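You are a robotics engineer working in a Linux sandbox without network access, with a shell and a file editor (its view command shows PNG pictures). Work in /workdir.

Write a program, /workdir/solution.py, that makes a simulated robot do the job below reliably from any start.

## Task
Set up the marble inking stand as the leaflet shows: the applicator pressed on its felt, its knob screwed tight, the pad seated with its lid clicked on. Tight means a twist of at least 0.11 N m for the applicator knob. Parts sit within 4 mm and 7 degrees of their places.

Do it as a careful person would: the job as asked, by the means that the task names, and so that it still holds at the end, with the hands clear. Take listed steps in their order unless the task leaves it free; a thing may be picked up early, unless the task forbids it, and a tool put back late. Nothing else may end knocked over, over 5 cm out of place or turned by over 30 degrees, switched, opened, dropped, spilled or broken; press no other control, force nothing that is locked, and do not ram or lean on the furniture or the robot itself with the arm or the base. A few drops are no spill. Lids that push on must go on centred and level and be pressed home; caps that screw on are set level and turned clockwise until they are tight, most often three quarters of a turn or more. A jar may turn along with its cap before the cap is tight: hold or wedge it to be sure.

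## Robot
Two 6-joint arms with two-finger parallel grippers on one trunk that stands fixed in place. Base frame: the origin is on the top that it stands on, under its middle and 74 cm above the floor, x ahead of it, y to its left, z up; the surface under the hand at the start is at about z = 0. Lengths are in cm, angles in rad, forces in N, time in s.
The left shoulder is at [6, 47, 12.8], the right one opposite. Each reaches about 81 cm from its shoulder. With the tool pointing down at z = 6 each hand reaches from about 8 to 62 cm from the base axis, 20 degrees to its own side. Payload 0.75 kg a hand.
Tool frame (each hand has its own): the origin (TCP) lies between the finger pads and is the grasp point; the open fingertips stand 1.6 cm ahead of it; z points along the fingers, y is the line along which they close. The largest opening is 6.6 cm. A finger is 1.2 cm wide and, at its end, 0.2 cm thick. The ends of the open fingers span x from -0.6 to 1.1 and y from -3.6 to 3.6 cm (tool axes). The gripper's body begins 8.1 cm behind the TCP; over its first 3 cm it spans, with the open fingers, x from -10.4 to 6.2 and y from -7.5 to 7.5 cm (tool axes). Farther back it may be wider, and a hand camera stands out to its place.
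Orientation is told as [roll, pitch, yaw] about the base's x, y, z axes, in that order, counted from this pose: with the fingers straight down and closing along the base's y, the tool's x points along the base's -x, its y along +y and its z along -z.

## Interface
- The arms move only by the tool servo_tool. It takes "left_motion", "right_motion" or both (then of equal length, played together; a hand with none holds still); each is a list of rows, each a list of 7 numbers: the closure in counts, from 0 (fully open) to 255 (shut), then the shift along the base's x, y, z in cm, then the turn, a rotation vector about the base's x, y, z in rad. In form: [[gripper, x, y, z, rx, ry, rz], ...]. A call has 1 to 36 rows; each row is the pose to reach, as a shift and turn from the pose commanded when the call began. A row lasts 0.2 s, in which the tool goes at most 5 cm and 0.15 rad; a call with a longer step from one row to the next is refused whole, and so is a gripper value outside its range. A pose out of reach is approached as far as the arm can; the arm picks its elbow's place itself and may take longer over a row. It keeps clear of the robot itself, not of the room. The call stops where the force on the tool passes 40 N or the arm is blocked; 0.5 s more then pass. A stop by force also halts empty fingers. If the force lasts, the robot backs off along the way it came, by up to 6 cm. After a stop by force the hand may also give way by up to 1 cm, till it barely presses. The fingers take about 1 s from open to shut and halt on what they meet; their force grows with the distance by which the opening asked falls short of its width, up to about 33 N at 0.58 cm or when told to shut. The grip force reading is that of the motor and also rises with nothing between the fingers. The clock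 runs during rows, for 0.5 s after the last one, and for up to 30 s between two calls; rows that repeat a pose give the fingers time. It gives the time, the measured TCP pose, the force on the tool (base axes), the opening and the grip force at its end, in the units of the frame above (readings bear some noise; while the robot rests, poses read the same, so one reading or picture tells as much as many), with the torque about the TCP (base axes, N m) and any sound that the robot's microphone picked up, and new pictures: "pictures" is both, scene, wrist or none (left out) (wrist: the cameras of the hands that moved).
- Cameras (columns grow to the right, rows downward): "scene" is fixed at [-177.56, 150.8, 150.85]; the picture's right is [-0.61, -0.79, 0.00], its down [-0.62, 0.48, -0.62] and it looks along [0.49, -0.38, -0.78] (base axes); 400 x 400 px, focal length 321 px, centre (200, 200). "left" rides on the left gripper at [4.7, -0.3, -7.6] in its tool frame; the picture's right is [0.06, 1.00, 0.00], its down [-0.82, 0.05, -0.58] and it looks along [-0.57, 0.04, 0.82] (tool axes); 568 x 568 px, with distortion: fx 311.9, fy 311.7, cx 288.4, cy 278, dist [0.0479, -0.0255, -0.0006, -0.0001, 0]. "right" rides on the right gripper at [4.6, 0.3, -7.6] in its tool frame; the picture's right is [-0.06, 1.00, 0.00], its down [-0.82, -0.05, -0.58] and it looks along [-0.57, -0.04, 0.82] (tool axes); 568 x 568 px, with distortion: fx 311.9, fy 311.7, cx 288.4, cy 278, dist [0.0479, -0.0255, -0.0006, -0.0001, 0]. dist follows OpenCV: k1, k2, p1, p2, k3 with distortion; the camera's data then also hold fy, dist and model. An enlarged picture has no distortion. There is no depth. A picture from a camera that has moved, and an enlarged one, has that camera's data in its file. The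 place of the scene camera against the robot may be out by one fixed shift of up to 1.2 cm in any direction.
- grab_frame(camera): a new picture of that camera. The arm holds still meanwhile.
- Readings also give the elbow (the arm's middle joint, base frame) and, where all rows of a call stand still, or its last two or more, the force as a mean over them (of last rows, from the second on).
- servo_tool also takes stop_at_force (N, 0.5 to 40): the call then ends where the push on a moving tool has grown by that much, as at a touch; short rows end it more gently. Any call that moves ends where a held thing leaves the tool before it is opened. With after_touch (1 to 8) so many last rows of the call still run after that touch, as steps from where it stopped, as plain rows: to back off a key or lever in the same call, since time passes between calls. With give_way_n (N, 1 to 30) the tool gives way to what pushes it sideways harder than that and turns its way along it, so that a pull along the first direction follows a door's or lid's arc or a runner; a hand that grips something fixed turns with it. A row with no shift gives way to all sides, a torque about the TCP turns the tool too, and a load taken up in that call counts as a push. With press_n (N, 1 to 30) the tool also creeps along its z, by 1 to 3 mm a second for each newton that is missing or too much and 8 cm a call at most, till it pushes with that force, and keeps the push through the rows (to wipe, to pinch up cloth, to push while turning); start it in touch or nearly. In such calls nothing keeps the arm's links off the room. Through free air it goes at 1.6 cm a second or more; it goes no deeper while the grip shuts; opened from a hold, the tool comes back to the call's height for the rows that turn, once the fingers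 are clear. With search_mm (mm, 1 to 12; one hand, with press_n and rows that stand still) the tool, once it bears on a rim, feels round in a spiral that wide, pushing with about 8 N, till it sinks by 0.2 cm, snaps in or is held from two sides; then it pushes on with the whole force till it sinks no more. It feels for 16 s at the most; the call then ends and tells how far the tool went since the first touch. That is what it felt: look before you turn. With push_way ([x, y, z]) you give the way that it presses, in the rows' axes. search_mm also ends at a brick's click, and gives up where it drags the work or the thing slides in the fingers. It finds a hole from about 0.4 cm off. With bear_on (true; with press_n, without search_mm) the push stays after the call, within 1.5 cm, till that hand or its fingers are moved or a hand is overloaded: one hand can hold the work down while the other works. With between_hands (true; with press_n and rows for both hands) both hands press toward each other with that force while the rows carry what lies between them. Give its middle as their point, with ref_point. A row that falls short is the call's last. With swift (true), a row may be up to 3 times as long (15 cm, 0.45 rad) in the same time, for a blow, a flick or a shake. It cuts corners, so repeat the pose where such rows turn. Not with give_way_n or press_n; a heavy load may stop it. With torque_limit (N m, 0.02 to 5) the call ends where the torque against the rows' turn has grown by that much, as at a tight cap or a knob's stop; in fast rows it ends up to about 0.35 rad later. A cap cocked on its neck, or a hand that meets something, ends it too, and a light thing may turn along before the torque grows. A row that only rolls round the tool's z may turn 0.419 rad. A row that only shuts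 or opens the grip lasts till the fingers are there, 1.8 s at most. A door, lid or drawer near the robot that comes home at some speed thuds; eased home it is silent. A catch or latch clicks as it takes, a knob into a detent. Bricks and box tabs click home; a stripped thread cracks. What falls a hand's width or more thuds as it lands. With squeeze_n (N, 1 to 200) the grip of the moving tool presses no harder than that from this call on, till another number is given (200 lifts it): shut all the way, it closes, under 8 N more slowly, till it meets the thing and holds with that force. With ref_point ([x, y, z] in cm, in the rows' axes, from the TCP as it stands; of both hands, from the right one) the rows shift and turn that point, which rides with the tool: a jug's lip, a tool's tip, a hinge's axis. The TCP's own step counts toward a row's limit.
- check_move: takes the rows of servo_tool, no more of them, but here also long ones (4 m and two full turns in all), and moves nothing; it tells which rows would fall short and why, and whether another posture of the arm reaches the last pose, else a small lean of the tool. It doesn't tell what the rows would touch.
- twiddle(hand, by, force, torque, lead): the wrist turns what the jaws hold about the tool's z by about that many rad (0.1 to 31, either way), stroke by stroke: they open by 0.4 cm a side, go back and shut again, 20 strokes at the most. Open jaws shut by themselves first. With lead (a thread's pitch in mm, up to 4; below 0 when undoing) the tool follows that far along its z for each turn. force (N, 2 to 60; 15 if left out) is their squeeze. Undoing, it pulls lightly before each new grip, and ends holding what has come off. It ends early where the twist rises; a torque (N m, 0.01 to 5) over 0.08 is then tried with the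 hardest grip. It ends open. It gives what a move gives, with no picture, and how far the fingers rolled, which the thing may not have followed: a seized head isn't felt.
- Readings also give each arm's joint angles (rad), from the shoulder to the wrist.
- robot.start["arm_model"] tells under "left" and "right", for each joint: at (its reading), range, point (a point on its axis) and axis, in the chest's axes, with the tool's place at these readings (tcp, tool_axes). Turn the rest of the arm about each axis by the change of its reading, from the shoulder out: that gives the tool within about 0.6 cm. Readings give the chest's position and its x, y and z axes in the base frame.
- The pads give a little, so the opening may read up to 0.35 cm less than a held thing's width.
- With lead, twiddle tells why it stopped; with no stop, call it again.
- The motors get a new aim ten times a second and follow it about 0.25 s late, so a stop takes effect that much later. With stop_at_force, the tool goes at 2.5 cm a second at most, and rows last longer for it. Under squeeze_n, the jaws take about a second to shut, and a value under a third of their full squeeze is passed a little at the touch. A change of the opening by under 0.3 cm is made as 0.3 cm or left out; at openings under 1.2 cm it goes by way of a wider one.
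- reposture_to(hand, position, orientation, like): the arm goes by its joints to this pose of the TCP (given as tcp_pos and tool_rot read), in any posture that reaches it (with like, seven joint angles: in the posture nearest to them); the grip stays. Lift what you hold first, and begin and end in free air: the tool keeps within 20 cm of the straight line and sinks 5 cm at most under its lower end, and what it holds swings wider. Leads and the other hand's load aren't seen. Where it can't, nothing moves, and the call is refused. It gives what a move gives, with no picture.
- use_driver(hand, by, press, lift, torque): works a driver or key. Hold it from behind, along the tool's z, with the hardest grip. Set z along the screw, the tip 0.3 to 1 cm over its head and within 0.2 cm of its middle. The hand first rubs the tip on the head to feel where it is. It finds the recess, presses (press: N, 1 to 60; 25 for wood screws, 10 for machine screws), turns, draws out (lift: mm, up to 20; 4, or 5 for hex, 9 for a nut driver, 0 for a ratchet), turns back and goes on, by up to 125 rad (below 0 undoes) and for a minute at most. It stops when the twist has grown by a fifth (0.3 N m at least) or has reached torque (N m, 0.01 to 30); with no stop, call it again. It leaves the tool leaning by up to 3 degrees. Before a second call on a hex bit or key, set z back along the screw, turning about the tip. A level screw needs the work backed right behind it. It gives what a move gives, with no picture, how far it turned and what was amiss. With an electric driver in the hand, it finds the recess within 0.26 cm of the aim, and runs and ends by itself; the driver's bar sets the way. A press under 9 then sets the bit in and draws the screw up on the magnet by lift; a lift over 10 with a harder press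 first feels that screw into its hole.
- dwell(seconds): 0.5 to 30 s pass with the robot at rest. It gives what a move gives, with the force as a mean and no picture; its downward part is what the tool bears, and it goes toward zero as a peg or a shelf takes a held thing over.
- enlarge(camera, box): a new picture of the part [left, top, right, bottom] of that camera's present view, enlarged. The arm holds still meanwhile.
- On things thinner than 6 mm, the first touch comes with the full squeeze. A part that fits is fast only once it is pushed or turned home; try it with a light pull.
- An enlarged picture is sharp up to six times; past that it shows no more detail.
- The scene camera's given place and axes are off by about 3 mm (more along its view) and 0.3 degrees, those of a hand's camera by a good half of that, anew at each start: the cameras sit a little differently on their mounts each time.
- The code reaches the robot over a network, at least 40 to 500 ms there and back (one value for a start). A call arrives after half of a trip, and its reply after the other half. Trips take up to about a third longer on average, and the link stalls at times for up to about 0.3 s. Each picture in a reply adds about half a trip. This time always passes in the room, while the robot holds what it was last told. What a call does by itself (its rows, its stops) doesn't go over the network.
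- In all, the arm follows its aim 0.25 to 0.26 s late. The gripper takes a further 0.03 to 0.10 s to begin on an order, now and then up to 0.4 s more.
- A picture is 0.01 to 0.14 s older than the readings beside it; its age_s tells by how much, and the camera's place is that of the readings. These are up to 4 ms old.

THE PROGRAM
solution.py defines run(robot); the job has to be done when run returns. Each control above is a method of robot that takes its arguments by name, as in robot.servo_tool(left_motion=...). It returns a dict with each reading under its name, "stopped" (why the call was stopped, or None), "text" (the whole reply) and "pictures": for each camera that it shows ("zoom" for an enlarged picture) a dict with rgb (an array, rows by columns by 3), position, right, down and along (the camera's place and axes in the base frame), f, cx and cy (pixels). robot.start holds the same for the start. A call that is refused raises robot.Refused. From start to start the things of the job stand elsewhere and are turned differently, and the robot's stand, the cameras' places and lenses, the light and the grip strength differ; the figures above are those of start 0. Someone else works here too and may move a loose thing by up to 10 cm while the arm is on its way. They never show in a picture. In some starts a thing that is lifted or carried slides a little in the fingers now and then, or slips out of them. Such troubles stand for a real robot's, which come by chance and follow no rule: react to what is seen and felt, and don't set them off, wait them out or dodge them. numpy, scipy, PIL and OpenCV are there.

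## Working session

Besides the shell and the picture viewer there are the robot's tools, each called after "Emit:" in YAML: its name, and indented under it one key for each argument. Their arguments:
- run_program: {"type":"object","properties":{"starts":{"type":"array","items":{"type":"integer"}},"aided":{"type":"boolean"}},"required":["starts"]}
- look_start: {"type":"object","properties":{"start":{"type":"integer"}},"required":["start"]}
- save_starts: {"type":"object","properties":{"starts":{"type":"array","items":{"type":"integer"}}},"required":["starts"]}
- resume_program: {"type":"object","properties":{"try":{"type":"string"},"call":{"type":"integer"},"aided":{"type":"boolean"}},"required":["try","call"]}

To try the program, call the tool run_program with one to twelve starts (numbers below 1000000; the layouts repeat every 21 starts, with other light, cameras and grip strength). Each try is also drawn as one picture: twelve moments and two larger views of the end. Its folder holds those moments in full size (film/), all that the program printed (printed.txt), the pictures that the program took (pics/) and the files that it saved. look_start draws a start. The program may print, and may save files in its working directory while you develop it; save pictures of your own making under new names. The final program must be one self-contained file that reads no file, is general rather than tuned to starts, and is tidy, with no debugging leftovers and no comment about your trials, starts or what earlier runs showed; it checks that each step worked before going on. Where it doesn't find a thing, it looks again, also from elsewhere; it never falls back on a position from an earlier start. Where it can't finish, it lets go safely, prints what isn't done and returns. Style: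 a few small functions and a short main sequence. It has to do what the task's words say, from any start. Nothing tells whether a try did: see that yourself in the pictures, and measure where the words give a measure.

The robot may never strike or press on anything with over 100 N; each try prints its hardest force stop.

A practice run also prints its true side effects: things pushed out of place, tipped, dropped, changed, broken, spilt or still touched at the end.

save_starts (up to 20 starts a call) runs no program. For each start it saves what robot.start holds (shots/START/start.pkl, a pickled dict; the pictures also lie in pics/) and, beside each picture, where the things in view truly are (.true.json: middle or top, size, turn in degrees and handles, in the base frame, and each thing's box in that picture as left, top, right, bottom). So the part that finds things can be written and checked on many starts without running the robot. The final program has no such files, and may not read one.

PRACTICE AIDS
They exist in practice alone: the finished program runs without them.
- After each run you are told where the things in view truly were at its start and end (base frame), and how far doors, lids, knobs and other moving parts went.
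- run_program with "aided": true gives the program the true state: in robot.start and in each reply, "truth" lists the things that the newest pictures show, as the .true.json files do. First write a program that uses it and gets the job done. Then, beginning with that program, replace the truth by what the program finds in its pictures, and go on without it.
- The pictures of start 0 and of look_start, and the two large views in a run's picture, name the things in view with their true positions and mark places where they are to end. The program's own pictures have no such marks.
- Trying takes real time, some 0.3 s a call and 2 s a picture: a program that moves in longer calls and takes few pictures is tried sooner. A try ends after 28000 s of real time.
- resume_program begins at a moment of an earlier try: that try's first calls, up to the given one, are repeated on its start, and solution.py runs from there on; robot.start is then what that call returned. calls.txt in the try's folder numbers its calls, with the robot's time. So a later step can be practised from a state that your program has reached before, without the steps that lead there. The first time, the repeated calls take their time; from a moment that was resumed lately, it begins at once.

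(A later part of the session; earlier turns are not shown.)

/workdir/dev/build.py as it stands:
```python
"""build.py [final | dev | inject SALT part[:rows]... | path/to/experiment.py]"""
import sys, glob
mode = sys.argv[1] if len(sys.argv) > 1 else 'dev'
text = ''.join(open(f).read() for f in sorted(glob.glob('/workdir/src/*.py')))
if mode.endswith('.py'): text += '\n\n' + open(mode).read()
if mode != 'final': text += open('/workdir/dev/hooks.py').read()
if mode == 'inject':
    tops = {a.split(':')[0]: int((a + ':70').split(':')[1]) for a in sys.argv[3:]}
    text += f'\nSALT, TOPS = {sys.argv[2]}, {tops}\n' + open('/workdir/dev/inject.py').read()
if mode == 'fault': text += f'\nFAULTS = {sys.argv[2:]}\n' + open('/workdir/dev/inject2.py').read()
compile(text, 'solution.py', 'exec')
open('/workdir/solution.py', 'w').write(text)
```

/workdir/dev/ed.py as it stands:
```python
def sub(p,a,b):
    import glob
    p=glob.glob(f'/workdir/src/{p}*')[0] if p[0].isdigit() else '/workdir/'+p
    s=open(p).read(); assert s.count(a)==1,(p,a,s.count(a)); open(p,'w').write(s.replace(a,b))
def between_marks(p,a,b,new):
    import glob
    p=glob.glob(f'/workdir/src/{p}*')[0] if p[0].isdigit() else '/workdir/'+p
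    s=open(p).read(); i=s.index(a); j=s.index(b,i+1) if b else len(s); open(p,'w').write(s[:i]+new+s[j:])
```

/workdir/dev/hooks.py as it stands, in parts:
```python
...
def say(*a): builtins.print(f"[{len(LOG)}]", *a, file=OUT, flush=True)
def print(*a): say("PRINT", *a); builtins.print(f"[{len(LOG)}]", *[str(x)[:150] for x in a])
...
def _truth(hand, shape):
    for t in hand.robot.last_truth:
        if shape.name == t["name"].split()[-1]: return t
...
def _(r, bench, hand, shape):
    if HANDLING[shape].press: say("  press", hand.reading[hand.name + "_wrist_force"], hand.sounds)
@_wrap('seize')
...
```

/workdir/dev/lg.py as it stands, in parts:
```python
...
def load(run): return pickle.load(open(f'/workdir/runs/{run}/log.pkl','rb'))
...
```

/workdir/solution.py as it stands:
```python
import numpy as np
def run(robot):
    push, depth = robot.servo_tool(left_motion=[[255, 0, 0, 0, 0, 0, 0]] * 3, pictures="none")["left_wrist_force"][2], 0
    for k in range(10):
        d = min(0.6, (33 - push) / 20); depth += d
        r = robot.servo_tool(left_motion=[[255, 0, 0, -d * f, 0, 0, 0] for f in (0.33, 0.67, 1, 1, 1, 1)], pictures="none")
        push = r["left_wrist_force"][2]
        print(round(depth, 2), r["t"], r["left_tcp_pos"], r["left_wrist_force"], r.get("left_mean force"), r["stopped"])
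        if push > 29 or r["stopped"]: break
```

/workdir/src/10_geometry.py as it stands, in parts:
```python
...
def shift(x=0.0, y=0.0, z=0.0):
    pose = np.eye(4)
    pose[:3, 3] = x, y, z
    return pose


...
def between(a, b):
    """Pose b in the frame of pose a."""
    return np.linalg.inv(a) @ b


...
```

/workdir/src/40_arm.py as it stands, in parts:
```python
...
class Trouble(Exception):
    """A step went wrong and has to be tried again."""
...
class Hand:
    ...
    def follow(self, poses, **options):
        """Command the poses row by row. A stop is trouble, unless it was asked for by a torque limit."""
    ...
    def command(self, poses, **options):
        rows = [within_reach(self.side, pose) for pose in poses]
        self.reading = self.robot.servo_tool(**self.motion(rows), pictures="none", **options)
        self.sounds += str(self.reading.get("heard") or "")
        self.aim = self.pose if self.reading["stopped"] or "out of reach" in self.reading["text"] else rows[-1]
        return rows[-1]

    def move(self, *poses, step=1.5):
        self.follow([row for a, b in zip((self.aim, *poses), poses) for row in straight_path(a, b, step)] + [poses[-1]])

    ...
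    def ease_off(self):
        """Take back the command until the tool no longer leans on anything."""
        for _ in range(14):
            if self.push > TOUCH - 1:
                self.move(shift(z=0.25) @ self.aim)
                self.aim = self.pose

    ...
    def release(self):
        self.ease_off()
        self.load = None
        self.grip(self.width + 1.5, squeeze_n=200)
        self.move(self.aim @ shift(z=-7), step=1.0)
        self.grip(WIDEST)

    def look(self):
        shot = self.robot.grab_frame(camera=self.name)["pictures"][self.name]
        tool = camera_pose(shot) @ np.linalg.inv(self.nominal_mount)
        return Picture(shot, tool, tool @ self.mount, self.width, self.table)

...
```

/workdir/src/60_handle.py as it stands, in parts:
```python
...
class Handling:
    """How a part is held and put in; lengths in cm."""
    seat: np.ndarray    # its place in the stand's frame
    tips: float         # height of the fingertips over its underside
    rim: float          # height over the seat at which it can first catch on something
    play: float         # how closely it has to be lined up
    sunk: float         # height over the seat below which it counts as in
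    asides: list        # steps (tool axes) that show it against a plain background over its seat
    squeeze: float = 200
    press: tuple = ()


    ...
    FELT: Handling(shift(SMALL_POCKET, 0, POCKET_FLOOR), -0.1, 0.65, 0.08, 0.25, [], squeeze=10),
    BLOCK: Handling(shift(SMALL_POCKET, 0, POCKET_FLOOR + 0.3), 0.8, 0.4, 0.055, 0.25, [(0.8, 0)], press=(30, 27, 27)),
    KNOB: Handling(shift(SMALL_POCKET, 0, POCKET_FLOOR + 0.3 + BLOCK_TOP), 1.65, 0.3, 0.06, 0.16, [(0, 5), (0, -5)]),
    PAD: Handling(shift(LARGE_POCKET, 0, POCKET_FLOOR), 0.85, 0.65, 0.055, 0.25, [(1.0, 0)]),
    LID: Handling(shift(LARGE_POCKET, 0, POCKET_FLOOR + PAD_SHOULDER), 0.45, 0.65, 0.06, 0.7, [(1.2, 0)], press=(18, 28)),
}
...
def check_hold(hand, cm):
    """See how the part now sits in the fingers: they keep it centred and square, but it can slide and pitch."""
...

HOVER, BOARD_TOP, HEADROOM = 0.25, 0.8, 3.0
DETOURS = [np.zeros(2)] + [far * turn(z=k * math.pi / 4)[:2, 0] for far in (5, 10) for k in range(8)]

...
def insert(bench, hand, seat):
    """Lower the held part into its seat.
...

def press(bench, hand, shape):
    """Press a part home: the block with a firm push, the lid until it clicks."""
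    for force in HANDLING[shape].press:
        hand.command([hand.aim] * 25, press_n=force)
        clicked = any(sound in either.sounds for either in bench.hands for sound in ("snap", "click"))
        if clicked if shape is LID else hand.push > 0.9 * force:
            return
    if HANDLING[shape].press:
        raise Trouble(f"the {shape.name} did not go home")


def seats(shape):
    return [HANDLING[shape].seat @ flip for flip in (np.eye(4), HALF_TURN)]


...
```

```bash
cd /workdir && python3 - <<'E'
import sys; sys.path.insert(0,'dev')
from ed import sub, between_marks
between_marks('60', 'def press(bench, hand, shape):', 'def seats(shape):', '''def press(bench, hand, shape):
    """Press a part home in small steps: the block with a firm push, the lid until it clicks."""
    for _ in range(16):
        firm = hand.push > FIRM
        hand.follow([shift(z=0 if firm else -0.25) @ hand.aim] * 4)
        clicked = any(sound in either.sounds for either in bench.hands for sound in ("snap", "click"))
        if clicked if shape is LID else firm:
            return
    raise Trouble(f"the {shape.name} did not go home")


''')
sub('60', '''    squeeze: float = 200
    press: tuple = ()
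''', '''    squeeze: float = 200
''')
sub('60', ", [(0.8, 0)], press=(30, 27, 27)),", ", [(0.8, 0)]),")
sub('60', ", [(1.2, 0)], press=(18, 28)),", ", [(1.2, 0)]),")
sub('60', "HOVER, BOARD_TOP, HEADROOM = 0.25, 0.8, 3.0\n", "HOVER, BOARD_TOP, HEADROOM, FIRM = 0.25, 0.8, 3.0, 28\n")
sub('60', '''    press(bench, hand, shape)
    hand.release()
''', '''    if shape is not PAD:
        press(bench, hand, shape)
    hand.release()
''')
sub('dev/hooks.py', '''    if HANDLING[shape].press: say("  press",''', '''    say("  press", shape.name,''')
E
cat > dev/bond.py <<'E'
_press0, BONDS = press, []
def press(bench, hand, shape):
    _press0(bench, hand, shape)
    if shape is BLOCK and not BONDS:
        BONDS.append(hand.push); hand.ease_off(); hand.move(shift(z=5) @ hand.aim, step=0.5); hand.move(hand.aim @ shift(x=-3)); hand.look()
        print("BOND", BONDS, (_truth(hand, FELT) or {}).get("centre"), (_truth(hand, BLOCK) or {}).get("centre"))
        check_hold(hand, 0.3)
        insert(bench, hand, max(seats(shape), key=lambda seat: between(hand.stand @ seat, hand.pose @ hand.held)[0, 0]))
        _press0(bench, hand, shape)
E
python3 dev/build.py dev/bond.py
```

```text
(no output)
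```

Emit:
run_program:
  starts: [411,413,414,415,416,417,418,420,421,422,423,426]
  aided: true

```text
start 411: the program ran to its end; ended at 877 s after 398 calls; force stops 0; side effects: none; picture: runs/052_start411/film.png
truly, at the start (base frame, cm): marble inking stand middle [16.8, -2.8, 1.1], turned -90.0 degrees; applicator block middle [22.9, 12.6, 1.5], turned -151.0 degrees; small solvent pad middle [21.9, -20.2, 1.2], turned 151.0 degrees; solvent pad lid middle [-3.3, -21.9, 1.5], turned -19.0 degrees; craft foil roll middle [63.0, -58.0, 7.5], turned 90.0 degrees; blank tag carton middle [62.0, 43.0, 3.0], turned -98.0 degrees; inking leaflet middle [43.5, -4.7, 13.3], turned -99.0 degrees
truly, at the end (base frame, cm): marble inking stand middle [16.8, -2.4, 1.1], turned -90.0 degrees; applicator block middle [16.8, 2.3, 3.2], turned -92.0 degrees; small solvent pad middle [16.7, -6.0, 2.6], turned 90.0 degrees; applicator knob middle [16.8, 2.3, 5.7], turned -156.0 degrees; solvent pad lid middle [16.7, -6.0, 3.5], turned -90.0 degrees; applicator parts board middle [7.8, 19.9, 0.8], turned -95.0 degrees; solvent pad board middle [4.3, -26.6, 0.4], turned -92.0 degrees; inking leaflet middle [43.5, -4.7, 13.3], turned -99.0 degrees
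[135] BOND [28.4] [16.8, 2.6, 1.6] [16.9, -0.4, 8.3]
[398] The inking stand is set up.

start 413: the program ran to its end; ended at 924 s after 406 calls; force stops 0; side effects: none; picture: runs/052_start413/film.png
truly, at the start (base frame, cm): marble inking stand middle [20.2, -1.1, 1.1], turned 3.0 degrees; applicator block middle [21.2, 17.3, 2.3], turned -122.0 degrees; small solvent pad middle [26.3, -35.9, 1.2], turned 78.0 degrees; solvent pad lid middle [2.1, -18.8, 1.1], turned 116.0 degrees; craft foil roll middle [68.0, -53.0, 7.5], turned 90.0 degrees; applicator parts board middle [14.8, 25.4, 0.8], turned -86.0 degrees; inking leaflet middle [49.2, 11.6, 13.3], turned -93.0 degrees; solvent pad board middle [13.6, -23.8, 0.4], turned -100.0 degrees; blank tag carton middle [67.0, 48.0, 3.0], turned -98.0 degrees
truly, at the end (base frame, cm): marble inking stand middle [20.3, -1.1, 1.1], turned 3.0 degrees; white blending felt middle [15.5, -1.1, 1.6], turned 2.0 degrees; applicator block middle [15.6, -1.4, 3.2], turned 2.0 degrees; applicator knob middle [15.6, -1.4, 5.7], turned 2.0 degrees; solvent pad lid middle [23.9, -0.9, 3.5], turned -177.0 degrees; applicator parts board middle [14.8, 25.4, 0.8], turned -86.0 degrees; solvent pad board middle [13.6, -23.8, 0.4], turned -100.0 degrees; inking leaflet middle [49.2, 11.6, 13.3], turned -93.0 degrees
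[193] BOND [29.8] [15.5, -1.1, 1.6] [18.6, -0.9, 7.3]
[406] The inking stand is set up.

start 414: the program ran to its end; ended at 337 s after 175 calls; force stops 0; side effects: none; picture: runs/052_start414/film.png
truly, at the start (base frame, cm): marble inking stand middle [23.7, 0.5, 1.1], turned 84.0 degrees; applicator block middle [2.3, 22.2, 1.9], turned -17.0 degrees; small solvent pad middle [21.0, -26.0, 2.0], turned 179.0 degrees; solvent pad lid middle [23.9, -17.4, 1.3], turned -176.0 degrees; inking leaflet middle [46.2, 7.5, 13.3], turned -87.0 degrees; applicator parts board middle [15.1, 24.2, 0.8], turned -111.0 degrees; solvent pad board middle [14.3, -24.7, 0.4], turned -112.0 degrees
truly, at the end (base frame, cm): marble inking stand middle [23.4, 0.9, 1.1], turned 83.0 degrees; applicator block middle [22.9, -3.8, 3.2], turned -97.0 degrees; small solvent pad middle [21.0, -26.0, 2.0], turned 179.0 degrees; applicator knob middle [23.8, 4.6, 3.3], turned 153.0 degrees; solvent pad lid middle [23.9, -17.4, 1.3], turned -176.0 degrees; applicator parts board middle [15.1, 24.2, 0.8], turned -111.0 degrees; solvent pad board middle [14.3, -24.7, 0.4], turned -112.0 degrees; inking leaflet middle [46.2, 7.5, 13.3], turned -87.0 degrees; orange album tag middle [31.8, 35.1, -21.3], turned -90.0 degrees
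[134] BOND [29.0] [23.1, -3.8, 1.6] [23.3, -1.0, 6.4]
**options)
                   ~~~~~~~~~~~~~~~~~~~~~^^^^^^^^^^^^^^^^^^^^^^^^^^^^^^^^^^^^^^^^^^^^^^^^^
  File "solution.py", line 1289, in call
    if s.slow >= 3: raise KeyboardInterrupt("slow simulator")
                    ^^^^^^^^^^^^^^^^^^^^^^^^^^^^^^^^^^^^^^^^^
KeyboardInterrupt: slow simulator

start 415: the program ran to its end; ended at 632 s after 280 calls; force stops 0; side effects: stand knob is still touched; picture: runs/052_start415/film.png
truly, at the start (base frame, cm): marble inking stand middle [22.3, -1.0, 1.1], turned 42.0 degrees; applicator block middle [12.4, 13.9, 2.0], turned 121.0 degrees; small solvent pad middle [2.4, -28.2, 1.2], turned -9.0 degrees; solvent pad lid middle [27.0, -19.0, 1.5], turned 28.0 degrees; craft foil roll middle [68.0, -53.0, 7.5], turned 90.0 degrees; applicator parts board middle [10.5, 25.9, 0.8], turned -96.0 degrees; solvent pad board middle [18.4, -23.9, 0.4], turned -96.0 degrees; blank tag carton middle [67.0, 48.0, 3.0], turned -98.0 degrees; inking leaflet middle [48.4, -4.6, 13.3], turned -79.0 degrees
truly, at the end (base frame, cm): marble inking stand middle [22.0, -0.3, 1.1], turned 39.0 degrees; white blending felt middle [18.4, -3.1, 1.6], turned 38.0 degrees; applicator block middle [18.3, -3.3, 3.2], turned -143.0 degrees; small solvent pad middle [2.4, -28.2, 1.2], turned -9.0 degrees; applicator knob middle [18.3, -3.3, 5.7], turned -35.0 degrees; solvent pad board middle [18.4, -23.9, 0.4], turned -96.0 degrees; applicator parts board middle [10.5, 25.9, 0.8], turned -96.0 degrees; inking leaflet middle [48.4, -4.6, 13.3], turned -79.0 degrees; tile frame middle [38.7, -1.0, -30.1], turned -90.0 degrees; album cover board middle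 [38.0, -28.5, -22.2], turned -90.0 degrees; orange album tag middle [31.8, 35.1, -21.3], turned -90.0 degrees
[152] BOND [27.7] [18.7, -4.0, 1.6] [20.7, -1.9, 6.7]
**options)
                   ~~~~~~~~~~~~~~~~~~~~~^^^^^^^^^^^^^^^^^^^^^^^^^^^^^^^^^^^^^^^^^^^^^^^^^
  File "solution.py", line 1289, in call
    if s.slow >= 3: raise KeyboardInterrupt("slow simulator")
                    ^^^^^^^^^^^^^^^^^^^^^^^^^^^^^^^^^^^^^^^^^
KeyboardInterrupt: slow simulator

start 416: the program ran to its end; ended at 826 s after 399 calls; force stops 0; side effects: none; picture: runs/052_start416/film.png
truly, at the start (base frame, cm): marble inking stand middle [18.3, -0.7, 1.1], turned -120.0 degrees; applicator block middle [4.2, 13.2, 1.5], turned -72.0 degrees; small solvent pad middle [3.9, -19.1, 1.7], turned 17.0 degrees; craft foil roll middle [68.0, -53.0, 7.5], turned 90.0 degrees; applicator parts board middle [15.0, 26.5, 0.8], turned -90.0 degrees; solvent pad board middle [14.4, -23.6, 0.4], turned -97.0 degrees; blank tag carton middle [67.0, 48.0, 3.0], turned -98.0 degrees
truly, at the end (base frame, cm): marble inking stand middle [18.0, -0.3, 1.1], turned -118.0 degrees; applicator block middle [20.2, 3.8, 3.2], turned 60.0 degrees; applicator knob middle [20.2, 3.8, 5.7], turned -132.0 degrees; solvent pad lid middle [16.2, -3.6, 3.5], turned -118.0 degrees; applicator parts board middle [15.0, 26.5, 0.8], turned -90.0 degrees; solvent pad board middle [14.4, -23.6, 0.4], turned -97.0 degrees; inking leaflet middle [47.2, -2.7, 13.3], turned -76.0 degrees
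[123] BOND [29.1] [20.5, 3.7, 1.6] [19.4, 1.3, 8.0]
[375] lid: the lid does not sit in its place
[399] The inking stand is set up.

start 417: the program ran to its end; ended at 808 s after 372 calls; force stops 0; side effects: none; picture: runs/052_start417/film.png
truly, at the start (base frame, cm): marble inking stand middle [18.8, 0.0, 1.1], turned 41.0 degrees; applicator block middle [1.5, 26.0, 1.5], turned 71.0 degrees; small solvent pad middle [10.6, -19.6, 2.0], turned 18.0 degrees; solvent pad lid middle [28.1, -15.6, 0.7], turned 131.0 degrees; craft foil roll middle [68.0, -53.0, 7.5], turned 90.0 degrees; applicator parts board middle [18.7, 26.4, 0.8], turned -92.0 degrees; solvent pad board middle [17.8, -24.8, 0.4], turned -62.0 degrees; blank tag carton middle [67.0, 48.0, 3.0], turned -98.0 degrees; inking leaflet middle [47.2, 2.2, 13.3], turned -92.0 degrees
truly, at the end (base frame, cm): marble inking stand middle [18.2, 1.4, 1.1], turned 38.0 degrees; applicator block middle [14.6, -1.5, 3.2], turned -142.0 degrees; applicator knob middle [14.6, -1.5, 5.7], turned -131.0 degrees; solvent pad lid middle [21.1, 3.7, 3.5], turned -142.0 degrees; applicator parts board middle [18.7, 26.4, 0.8], turned -92.0 degrees; solvent pad board middle [17.8, -24.8, 0.4], turned -62.0 degrees; inking leaflet middle [47.2, 2.2, 13.3], turned -92.0 degrees
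[156] BOND [31.4] [15.2, -2.8, 1.6] [17.6, -1.0, 6.5]
[372] The inking stand is set up.

start 418: the program ran to its end; ended at 656 s after 262 calls; force stops 0; side effects: stand knob is still touched; picture: runs/052_start418/film.png
truly, at the start (base frame, cm): marble inking stand middle [21.8, 2.6, 1.1], turned -115.0 degrees; applicator block middle [4.1, 13.4, 1.9], turned -58.0 degrees; small solvent pad middle [27.2, -13.6, 1.2], turned -119.0 degrees; applicator knob middle [15.9, 29.1, 2.2], turned -155.0 degrees; solvent pad lid middle [16.9, -21.3, 1.5], turned 159.0 degrees; craft foil roll middle [68.0, -53.0, 7.5], turned 90.0 degrees; applicator parts board middle [13.5, 25.6, 0.8], turned -89.0 degrees; inking leaflet middle [47.0, 10.5, 13.3], turned -95.0 degrees; solvent pad board middle [15.2, -24.9, 0.4], turned -120.0 degrees
truly, at the end (base frame, cm): marble inking stand middle [21.7, 2.8, 1.1], turned -114.0 degrees; applicator block middle [23.6, 7.1, 3.2], turned 67.0 degrees; small solvent pad middle [27.2, -13.6, 1.2], turned -119.0 degrees; applicator knob middle [23.6, 7.1, 5.7], turned -22.0 degrees; solvent pad lid middle [16.9, -21.3, 1.5], turned 159.0 degrees; applicator parts board middle [13.6, 25.6, 0.8], turned -89.0 degrees; inking leaflet middle [47.0, 10.5, 13.3], turned -95.0 degrees; solvent pad board middle [15.2, -24.9, 0.4], turned -120.0 degrees; album tag board middle [38.0, 26.5, -22.2], turned -90.0 degrees; frame bar board middle [38.0, 26.5, -30.6], turned -90.0 degrees
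[129] BOND [28.1] [23.5, 7.4, 1.6] [22.6, 4.5, 7.7]
**options)
                   ~~~~~~~~~~~~~~~~~~~~~^^^^^^^^^^^^^^^^^^^^^^^^^^^^^^^^^^^^^^^^^^^^^^^^^
  File "solution.py", line 1289, in call
    if s.slow >= 3: raise KeyboardInterrupt("slow simulator")
                    ^^^^^^^^^^^^^^^^^^^^^^^^^^^^^^^^^^^^^^^^^
KeyboardInterrupt: slow simulator

start 420: the program ran to its end; ended at 608 s after 223 calls; force stops 0; side effects: none; picture: runs/052_start420/film.png
truly, at the start (base frame, cm): marble inking stand middle [20.6, 0.4, 1.1], turned 18.0 degrees; applicator block middle [27.2, 25.8, 2.3], turned -1.0 degrees; small solvent pad middle [26.5, -38.2, 1.2], turned 126.0 degrees; solvent pad lid middle [1.1, -17.6, 0.7], turned -177.0 degrees; craft foil roll middle [68.0, -53.0, 7.5], turned 90.0 degrees; applicator parts board middle [20.0, 24.1, 0.8], turned -76.0 degrees; solvent pad board middle [17.3, -23.3, 0.4], turned -76.0 degrees; inking leaflet middle [48.8, 6.3, 13.3], turned -76.0 degrees
truly, at the end (base frame, cm): marble inking stand middle [20.3, 1.1, 1.1], turned 15.0 degrees; applicator block middle [15.7, -0.2, 3.2], turned -166.0 degrees; small solvent pad middle [26.5, -38.2, 1.2], turned 126.0 degrees; applicator knob middle [15.7, -0.2, 5.7], turned 109.0 degrees; solvent pad lid middle [1.1, -17.6, 0.7], turned -177.0 degrees; solvent pad board middle [17.3, -23.3, 0.4], turned -76.0 degrees; applicator parts board middle [20.0, 24.1, 0.8], turned -76.0 degrees; inking leaflet middle [48.8, 6.3, 13.3], turned -76.0 degrees
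[120] BOND [27.8] [16.0, -0.8, 1.6] [18.5, -0.3, 6.8]
**options)
                   ~~~~~~~~~~~~~~~~~~~~~^^^^^^^^^^^^^^^^^^^^^^^^^^^^^^^^^^^^^^^^^^^^^^^^^
  File "solution.py", line 1289, in call
    if s.slow >= 3: raise KeyboardInterrupt("slow simulator")
                    ^^^^^^^^^^^^^^^^^^^^^^^^^^^^^^^^^^^^^^^^^
KeyboardInterrupt: slow simulator

start 421: the program ran to its end; ended at 823 s after 358 calls; force stops 0; side effects: none; picture: runs/052_start421/film.png
truly, at the start (base frame, cm): marble inking stand middle [21.2, 0.2, 1.1], turned -90.0 degrees; applicator block middle [2.0, 23.7, 1.5], turned -114.0 degrees; solvent pad lid middle [21.4, -22.0, 1.5], turned -151.0 degrees; inking leaflet middle [49.0, 1.3, 13.3], turned -96.0 degrees; applicator parts board middle [17.5, 21.0, 0.8], turned -89.0 degrees; blank tag carton middle [67.0, 48.0, 3.0], turned -98.0 degrees; solvent pad board middle [13.4, -27.0, 0.4], turned -98.0 degrees
truly, at the end (base frame, cm): marble inking stand middle [21.1, 0.4, 1.1], turned -90.0 degrees; applicator block middle [21.1, 5.1, 3.2], turned -92.0 degrees; small solvent pad middle [21.1, -3.3, 2.6], turned 90.0 degrees; applicator knob middle [21.1, 5.1, 5.7], turned -140.0 degrees; solvent pad board middle [13.4, -27.0, 0.4], turned -98.0 degrees; applicator parts board middle [17.5, 21.0, 0.8], turned -89.0 degrees; inking leaflet middle [49.0, 1.3, 13.3], turned -96.0 degrees
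[145] BOND [29.1] [21.0, 5.3, 1.6] [21.2, 2.3, 8.0]
[278] pad: the pad has moved
[358] The inking stand is set up.

start 422: the program ran to its end; ended at 889 s after 377 calls; force stops 0; side effects: none; picture: runs/052_start422/film.png
truly, at the start (base frame, cm): marble inking stand middle [20.0, -4.2, 1.1], turned -148.0 degrees; craft foil roll middle [68.0, -53.0, 7.5], turned 90.0 degrees; applicator parts board middle [15.9, 25.7, 0.8], turned -86.0 degrees; blank tag carton middle [67.0, 48.0, 3.0], turned -98.0 degrees; inking leaflet middle [48.9, -6.0, 13.3], turned -110.0 degrees
truly, at the end (base frame, cm): marble inking stand middle [19.7, -3.5, 1.1], turned -145.0 degrees; applicator block middle [23.6, -0.9, 3.2], turned 35.0 degrees; small solvent pad middle [16.8, -5.6, 2.6], turned -145.0 degrees; applicator knob middle [23.6, -0.9, 5.7], turned 175.0 degrees; solvent pad lid middle [16.8, -5.6, 3.5], turned -145.0 degrees; solvent pad board middle [15.6, -25.9, 0.4], turned -94.0 degrees; applicator parts board middle [15.9, 25.7, 0.8], turned -86.0 degrees; inking leaflet middle [48.9, -6.0, 13.3], turned -110.0 degrees
[159] BOND [32.0] [23.9, -1.4, 1.6] [21.7, -3.3, 7.9]
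[377] The inking stand is set up.

start 423: the program ran to its end; ended at 761 s after 368 calls; force stops 0; side effects: none; picture: runs/052_start423/film.png
truly, at the start (base frame, cm): marble inking stand middle [20.2, -1.3, 1.1], turned -129.0 degrees; applicator block middle [28.4, 22.3, 2.0], turned 107.0 degrees; small solvent pad middle [12.3, -17.7, 2.0], turned -74.0 degrees; solvent pad lid middle [22.8, -31.9, 1.5], turned 122.0 degrees; craft foil roll middle [68.0, -53.0, 7.5], turned 90.0 degrees; solvent pad board middle [15.7, -27.6, 0.4], turned -116.0 degrees; applicator parts board middle [16.6, 26.9, 0.8], turned -73.0 degrees; blank tag carton middle [67.0, 48.0, 3.0], turned -98.0 degrees; inking leaflet middle [46.9, -7.8, 13.3], turned -103.0 degrees
truly, at the end (base frame, cm): marble inking stand middle [20.1, -1.2, 1.1], turned -128.0 degrees; applicator block middle [23.0, 2.5, 3.2], turned 50.0 degrees; applicator knob middle [23.0, 2.5, 5.7], turned -114.0 degrees; solvent pad lid middle [18.0, -4.1, 3.5], turned 52.0 degrees; solvent pad board middle [15.7, -27.6, 0.4], turned -116.0 degrees; applicator parts board middle [16.6, 26.9, 0.8], turned -73.0 degrees; inking leaflet middle [46.9, -7.8, 13.3], turned -103.0 degrees
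[154] BOND [29.4] [23.0, 2.8, 1.6] [21.3, 0.5, 8.0]
[368] The inking stand is set up.

start 426: the program ran to its end; ended at 823 s after 387 calls; force stops 0; side effects: none; picture: runs/052_start426/film.png
truly, at the start (base frame, cm): marble inking stand middle [22.5, 5.4, 1.1], turned 21.0 degrees; applicator block middle [26.9, 28.5, 1.5], turned 77.0 degrees; solvent pad lid middle [28.0, -22.1, 1.2], turned 92.0 degrees; inking leaflet middle [49.2, 6.3, 13.3], turned -98.0 degrees; solvent pad board middle [15.8, -25.1, 0.4], turned -104.0 degrees; applicator parts board middle [12.4, 26.0, 0.8], turned -91.0 degrees
truly, at the end (base frame, cm): marble inking stand middle [22.2, 5.9, 1.1], turned 18.0 degrees; applicator block middle [17.7, 4.5, 3.2], turned 16.0 degrees; applicator knob middle [17.7, 4.5, 5.7], turned -113.0 degrees; solvent pad lid middle [25.7, 7.1, 3.5], turned -162.0 degrees; solvent pad board middle [15.8, -25.1, 0.4], turned -104.0 degrees; applicator parts board middle [12.4, 26.0, 0.8], turned -91.0 degrees; inking leaflet middle [49.2, 6.3, 13.3], turned -98.0 degrees
[125] BOND [28.5] [18.1, 3.9, 1.6] [20.4, 5.0, 7.2]
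[281] pad: the fingers missed
[387] The inking stand is set up.
```

```bash
cd /workdir; cat > dev/bond2.py <<'E'
STEPS = [STEPS[0], STEPS[2]]
_press0 = press
def _bonded(bench, hand, shape, label):
    f = hand.reading[hand.name + "_wrist_force"]; t = hand.reading["t"]; stop = hand.reading["stopped"]
    tips = between(hand.held, FINGERTIP)[2, 3]
    hand.ease_off(); hand.move(shift(z=5) @ hand.aim, step=0.5); hand.move(hand.aim @ shift(x=-3)); hand.look()
    felt = (_truth(hand, FELT) or {}).get("centre")
    ok = felt is None or felt[2] > 2.5
    print(label, f, "stop" * bool(stop), round(tips, 2), "BONDED" if ok else "no")
    check_hold(hand, 0.3)
    insert(bench, hand, max(seats(shape), key=lambda seat: between(hand.stand @ seat, hand.pose @ hand.held)[0, 0]))
    return ok
def press(bench, hand, shape):
    _press0(bench, hand, shape); hand.follow([hand.aim] * 30)
    if _bonded(bench, hand, shape, "steps+6s"): return
    for n in (14, 18, 22, 26, 30):
        hand.command([hand.aim] * 25, press_n=n)
        if _bonded(bench, hand, shape, n): return
def inspect(*a): pass
E
python3 dev/build.py dev/bond2.py
```

```text
(no output)
```

Emit:
run_program:
  starts: [413,417,421,423]
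  aided: true

```text
start 413: the program ran to its end; ended at 862 s after 465 calls; force stops 0; side effects: none; picture: runs/053_start413/film.png
truly, at the start (base frame, cm): marble inking stand middle [20.2, -1.1, 1.1], turned 3.0 degrees; applicator block middle [21.2, 17.3, 2.3], turned -122.0 degrees; small solvent pad middle [26.3, -35.9, 1.2], turned 78.0 degrees; solvent pad lid middle [2.1, -18.8, 1.1], turned 116.0 degrees; craft foil roll middle [68.0, -53.0, 7.5], turned 90.0 degrees; applicator parts board middle [14.8, 25.4, 0.8], turned -86.0 degrees; inking leaflet middle [49.2, 11.6, 13.3], turned -93.0 degrees; solvent pad board middle [13.6, -23.8, 0.4], turned -100.0 degrees; blank tag carton middle [67.0, 48.0, 3.0], turned -98.0 degrees
truly, at the end (base frame, cm): marble inking stand middle [20.3, 0.2, 1.1], turned -4.0 degrees; applicator block middle [15.6, 0.5, 3.2], turned 176.0 degrees; small solvent pad middle [26.3, -35.9, 1.2], turned 78.0 degrees; solvent pad lid middle [2.1, -18.8, 1.1], turned 116.0 degrees; solvent pad board middle [13.6, -23.8, 0.4], turned -100.0 degrees; applicator parts board middle [14.8, 25.4, 0.8], turned -86.0 degrees; inking leaflet middle [49.2, 11.6, 13.3], turned -93.0 degrees
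[100] steps+6s [-3.0, 8.2, 26.9]  1.2 no
[123] 14 [-2.1, 3.0, 16.6]  1.11 no
[148] 18 [-4.5, 8.3, 18.5]  1.11 no
[173] 22 [-4.4, 7.4, 22.9]  1.09 no
[196] 26 [-5.6, 10.0, 26.9]  1.08 no
[225] 30 [-7.3, 16.8, 32.9]  0.97 no
[242] block: the left arm has no room there
[243] block: the left arm has no room there
[244] block: the left arm has no room there
[303] steps+6s [-2.6, 8.3, 26.6]  1.01 no
[324] 14 [-1.5, 1.5, 15.1]  0.92 no
[348] 18 [-2.3, 6.0, 19.4]  0.92 no
[371] 22 [-3.5, 8.1, 23.4]  1.06 no
[407] 26 [-3.9, 9.3, 28.5]  1.17 no
[436] 30 [-4.8, 16.9, 31.8]  1.11 no
**options)
                   ~~~~~~~~~~~~~~~~~~~~~^^^^^^^^^^^^^^^^^^^^^^^^^^^^^^^^^^^^^^^^^^^^^^^^^
  File "solution.py", line 1299, in call
    if s.slow >= 3: raise KeyboardInterrupt("slow simulator")
                    ^^^^^^^^^^^^^^^^^^^^^^^^^^^^^^^^^^^^^^^^^
KeyboardInterrupt: slow simulator

start 417: the program ran to its end; ended at 390 s after 226 calls; force stops 1, the hardest at 40 N; side effects: none; picture: runs/053_start417/film.png
truly, at the start (base frame, cm): marble inking stand middle [18.8, 0.0, 1.1], turned 41.0 degrees; applicator block middle [1.5, 26.0, 1.5], turned 71.0 degrees; small solvent pad middle [10.6, -19.6, 2.0], turned 18.0 degrees; solvent pad lid middle [28.1, -15.6, 0.7], turned 131.0 degrees; craft foil roll middle [68.0, -53.0, 7.5], turned 90.0 degrees; applicator parts board middle [18.7, 26.4, 0.8], turned -92.0 degrees; solvent pad board middle [17.8, -24.8, 0.4], turned -62.0 degrees; blank tag carton middle [67.0, 48.0, 3.0], turned -98.0 degrees; inking leaflet middle [47.2, 2.2, 13.3], turned -92.0 degrees
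truly, at the end (base frame, cm): marble inking stand middle [18.7, 0.0, 1.1], turned 41.0 degrees; applicator block middle [15.1, -3.1, 3.2], turned -140.0 degrees; small solvent pad middle [10.6, -19.6, 2.0], turned 18.0 degrees; solvent pad lid middle [28.1, -15.6, 0.7], turned 131.0 degrees; solvent pad board middle [17.8, -24.8, 0.4], turned -62.0 degrees; applicator parts board middle [18.7, 26.4, 0.8], turned -92.0 degrees; inking leaflet middle [47.2, 2.2, 13.3], turned -92.0 degrees
[94] steps+6s [-2.5, 13.0, 29.6]  0.8 no
[119] 14 [-0.7, 4.5, 15.9]  0.44 no
[141] 18 [-1.2, 9.5, 18.6]  0.46 no
[163] 22 [-1.6, 10.2, 23.4]  0.44 no
[188] 26 [-2.6, 12.6, 26.0]  0.41 no
[204] 30 [0.3, 2.6, 1.1] stop 0.44 no
**options)
                   ~~~~~~~~~~~~~~~~~~~~~^^^^^^^^^^^^^^^^^^^^^^^^^^^^^^^^^^^^^^^^^^^^^^^^^
  File "solution.py", line 1299, in call
    if s.slow >= 3: raise KeyboardInterrupt("slow simulator")
                    ^^^^^^^^^^^^^^^^^^^^^^^^^^^^^^^^^^^^^^^^^
KeyboardInterrupt: slow simulator

start 421: the program ran to its end; ended at 451 s after 238 calls; force stops 0; side effects: none; picture: runs/053_start421/film.png
truly, at the start (base frame, cm): marble inking stand middle [21.2, 0.2, 1.1], turned -90.0 degrees; applicator block middle [2.0, 23.7, 1.5], turned -114.0 degrees; solvent pad lid middle [21.4, -22.0, 1.5], turned -151.0 degrees; inking leaflet middle [49.0, 1.3, 13.3], turned -96.0 degrees; applicator parts board middle [17.5, 21.0, 0.8], turned -89.0 degrees; blank tag carton middle [67.0, 48.0, 3.0], turned -98.0 degrees; solvent pad board middle [13.4, -27.0, 0.4], turned -98.0 degrees
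truly, at the end (base frame, cm): marble inking stand middle [20.8, 1.9, 1.1], turned -89.0 degrees; applicator block middle [20.7, 6.6, 3.2], turned -89.0 degrees; solvent pad lid middle [21.4, -22.0, 1.5], turned -151.0 degrees; applicator parts board middle [17.5, 21.0, 0.8], turned -89.0 degrees; solvent pad board middle [13.4, -27.0, 0.4], turned -98.0 degrees; inking leaflet middle [49.0, 1.3, 13.3], turned -96.0 degrees
[47] block: the block has moved
[102] steps+6s [-2.5, 5.3, 28.4]  0.88 no
[120] 14 [0.6, -3.2, 16.8]  0.62 no
[139] 18 [0.2, -3.5, 19.3]  0.61 no
[173] 22 [-0.9, -2.3, 24.3]  0.59 no
[196] 26 [0.2, -1.8, 28.3]  0.58 no
[218] 30 [-1.4, -0.3, 31.4]  0.57 no
[238] The inking stand is set up.

start 423: the program ran to its end; ended at 349 s after 209 calls; force stops 0; side effects: none; picture: runs/053_start423/film.png
truly, at the start (base frame, cm): marble inking stand middle [20.2, -1.3, 1.1], turned -129.0 degrees; applicator block middle [28.4, 22.3, 2.0], turned 107.0 degrees; small solvent pad middle [12.3, -17.7, 2.0], turned -74.0 degrees; solvent pad lid middle [22.8, -31.9, 1.5], turned 122.0 degrees; craft foil roll middle [68.0, -53.0, 7.5], turned 90.0 degrees; solvent pad board middle [15.7, -27.6, 0.4], turned -116.0 degrees; applicator parts board middle [16.6, 26.9, 0.8], turned -73.0 degrees; blank tag carton middle [67.0, 48.0, 3.0], turned -98.0 degrees; inking leaflet middle [46.9, -7.8, 13.3], turned -103.0 degrees
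truly, at the end (base frame, cm): marble inking stand middle [20.0, -0.8, 1.1], turned -126.0 degrees; white blending felt middle [22.7, 3.3, 1.6], turned -126.0 degrees; applicator block middle [22.7, 3.1, 3.2], turned -126.0 degrees; small solvent pad middle [12.3, -17.7, 2.0], turned -74.0 degrees; solvent pad lid middle [22.8, -31.9, 1.5], turned 122.0 degrees; applicator parts board middle [16.6, 26.9, 0.8], turned -73.0 degrees; solvent pad board middle [15.7, -27.6, 0.4], turned -116.0 degrees; inking leaflet middle [46.9, -7.8, 13.3], turned -103.0 degrees
[85] steps+6s [-5.0, 8.0, 28.0]  1.03 no
[102] 14 [-0.7, 1.9, 16.2]  0.96 no
[122] 18 [-1.4, 4.0, 19.1]  0.95 no
[147] 22 [-1.8, 7.3, 22.4]  1.12 no
[167] 26 [-3.2, 9.0, 27.3]  1.11 no
[191] 30 [-5.7, 13.3, 31.9]  1.07 no
[209] The inking stand is set up.
```

```bash
cd /workdir && ls runs | awk -F_ '$1>=19 && $1<=30' | tr '\n' ' '; for d in runs/023* runs/024* runs/025*; do echo "== $d"; ls $d | tr '\n' ' '; head -c 1200 $d/printed.txt; done
```

```text
019_start3 020_start3 021_start0 021_start1 021_start2 021_start4 021_start5 021_start9 022_start1 022_start4 022_start5 022_start6 022_start7 022_start9 023_start3 023_start5 024_start3 024_start5 025_start1 026_start1 027_start1 028_start1 029_start0 029_start1 029_start3 029_start5 029_start6 029_start9 030_start5 == runs/023_start3
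calls.txt events.pkl film film.png log.pkl out.txt pics printed.txt solution.py [54] knob: the fingers missed
[74] knob: the fingers missed
[93] knob: the fingers missed
[146] knob: the knob has slipped in the fingers
[191] block: the block does not sit in its place
[342] pad: the pad does not sit in its place
[383] The inking stand is set up.
== runs/023_start5
calls.txt events.pkl film film.png log.pkl out.txt pics printed.txt solution.py [55] knob: the fingers missed
[75] knob: the fingers missed
[96] knob: the fingers missed
[119] knob: the fingers missed
[140] knob: the fingers missed
[161] knob: the fingers missed
[180] knob: the fingers missed
[203] knob: the fingers missed
[208] Not done: the knob stood up ready, the applicator pressed on its felt, the knob screwed tight, the pad seated in the large pocket, the lid clicked on
== runs/024_start3
calls.txt events.pkl film film.png log.pkl out.txt pics printed.txt probe.pkl solution.py [501] 500
== runs/024_start5
calls.txt events.pkl film film.png log.pkl out.txt pics printed.txt probe.pkl solution.py [501] 500
== runs/025_start1
calls.txt film film.png pics printed.txt solution.py lifted [('felt', [21.0, 5.2, 1.6], 0), ('block', [21.0, 5.4, 5.0], 3)]
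```

```bash
cd /workdir && for d in runs/025_start1 runs/026_start1 runs/027_start1 runs/028_start1; do echo "== $d"; head -c 900 $d/printed.txt; done; cat runs/028_start1/solution.py | head -40; echo; cat runs/025_start1/solution.py | head -30
```

```text
== runs/025_start1
lifted [('felt', [21.0, 5.2, 1.6], 0), ('block', [21.0, 5.4, 5.0], 3)]
== runs/026_start1
30 [-5.4, 15.2, 29.7] None
lifted [('block', [21.0, 5.3, 4.5], 3)]
== runs/027_start1
30 [-5.4, 15.2, 29.7] [-5.18, 16.08, 30.11] [20.79, 4.09, 3.64] None
lifted left [('block', [21.1, 10.7, 8.3], 2)]
lifted scene [('block', [21.1, 10.8, 8.3], 2)]
== runs/028_start1
22 [-3.0, 11.4, 22.6] [-3.34, 10.95, 22.58] [20.78, 4.11, 3.69] None
lifted left [('block', [21.1, 10.7, 8.6], 2)]
lifted scene [('block', [21.1, 10.7, 8.6], 2)]
def run(robot):
    H = "left"
    def look(tag):
        for cam in (H, "scene"):
            r = robot.grab_frame(camera=cam)
            print(tag, cam, [(t['name'].split()[-1], t['centre'], t['tilt']) for t in r['truth'] if t['name'].split()[-1] in ('felt', 'block')])
    FORCE, ROWS = 22, 30
    r = robot.servo_tool(**{H + "_motion": [[255, 0, 0, 0, 0, 0, 0]] * ROWS}, press_n=FORCE, pictures="none"); print(FORCE, r[H + '_wrist_force'], r[H + '_mean force'], r[H + '_tcp_pos'], r.get('heard'))
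    r = robot.servo_tool(**{H + "_motion": [[255, 0, 0, 0.5 * k, 0, 0, 0] for k in range(1, 16)] + [[255, 0, 2 * k, 7.5, 0, 0, 0] for k in range(1, 4)]}, pictures="none"); look("lifted")

def run(robot):
    def look(tag):
        r = robot.grab_frame(camera="left")
        print(tag, [(t['name'].split()[-1], t['centre'], t['tilt']) for t in r['truth'] if t['name'].split()[-1] in ('felt', 'block')])
    FORCE = 0
    if FORCE:
        r = robot.servo_tool(left_motion=[[255, 0, 0, 0, 0, 0, 0]] * 12, press_n=FORCE, pictures="none"); print(FORCE, r['left_wrist_force'], r.get('heard'))
    r = robot.servo_tool(left_motion=[[255, 0, 0, 0.5 * k, 0, 0, 0] for k in range(1, 10)], pictures="none"); look("lifted")
```

```bash
cd /workdir && python3 dev/show.py 052_start411 135 raw=1 size=420 cols=3 && cp /tmp/m.png /tmp/a.png && python3 dev/show.py 048_start411 184 raw=1 size=420 cols=3 && python3 - <<'E'
import cv2,glob,numpy as np
a,b=cv2.imread('/tmp/a.png')[:,:420],cv2.imread('/tmp/m.png')[:,:420]
f=sorted(glob.glob('/workdir/runs/028_start1/pics/*left*.png')); print(f)
c=cv2.resize(cv2.imread(f[-1]),(420,420))
cv2.imwrite('/tmp/m.png',np.hstack([a,b,c]))
E
```

```text
['/workdir/runs/028_start1/pics/187_left.png']
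```

View /tmp/m.png

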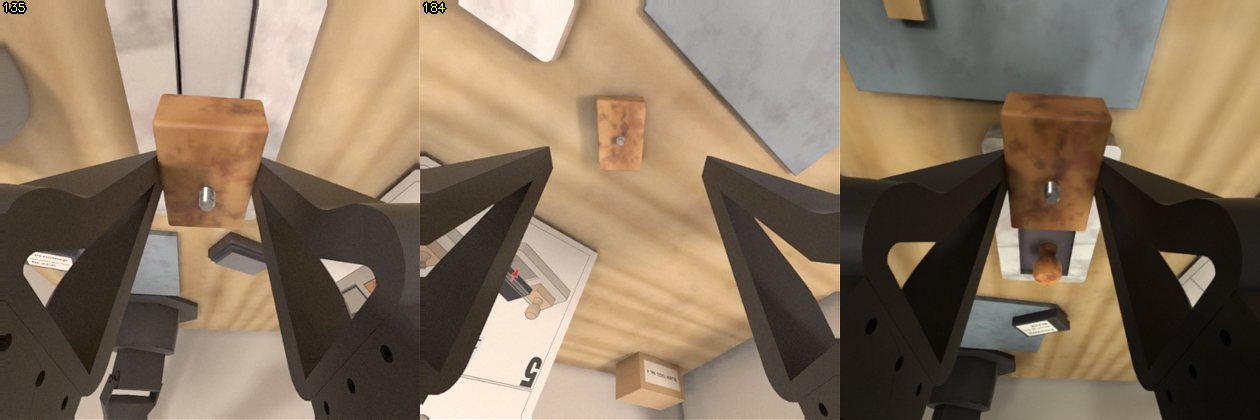

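```bash
cd /workdir && grep -h "LOCATED block" runs/048_start411/out.txt | cut -c1-120; cat > dev/bondlog.py <<'E'
import pickle,glob,sys,numpy as np
for d in sorted(glob.glob('/workdir/runs/0*')):
    try: L=pickle.load(open(d+'/log.pkl','rb'))
    except Exception: continue
    pressed=None; out=[]; forces=[]
    for e in L:
        a=e.get('args',{})
        tr={t['name'].split()[-1]:t for t in e.get('truth',[])} if e.get('call')=='grab_frame' else {}
        if 'press_n' in a and a['press_n']>5 and 'snap' not in str(e.get('heard')):
            pressed=e['n']; s='left' if 'left_motion' in a else 'right'; forces.append((e['n'],a['press_n'],e[s+'_wrist_force'][2],'S'*bool(e.get('stopped'))))
        if pressed and 'block' in tr and 'stand' in tr:
            b=np.array(tr['block']['centre']); s=tr['stand']; y=np.radians(s['yaw'])
            seat=np.array(s['centre'][:2])-4.7*np.array([np.cos(y),np.sin(y)])
            if (np.linalg.norm(b[:2]-seat)>1 or b[2]>3.5) and 'felt' in tr:
                f=np.array(tr['felt']['centre'])
                out.append((e['n'],'WITH' if abs(b[2]-f[2]-1.6)<0.25 and np.linalg.norm((b-f)[:2])<0.7 else 'stay'))
    if out: print(d.split('/')[-1],forces[:7],[o for i,o in enumerate(out) if i==0 or o[1]!=out[i-1][1]])
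E
python3 dev/bondlog.py | grep -v "^05[23]" | cut -c1-230
```

```text
[74]   LOCATED block (array([23.6, 12.4,  0.5]), 15) ([22.9, 12.6, 1.5], 0)
[137]   LOCATED block (array([23.9, 12.2,  0.4]), 17) ([23.1, 12.5, 1.5], 0)
[184]   LOCATED block (array([23.6, 11.4,  0.5]), 12) ([23.3, 12.1, 1.8], 0)Traceback (most recent call last):
  File "/workdir/dev/bondlog.py", line 7, in <module>
    a=e.get('args',{})
      ^^^^^
AttributeError: 'list' object has no attribute 'get'
```

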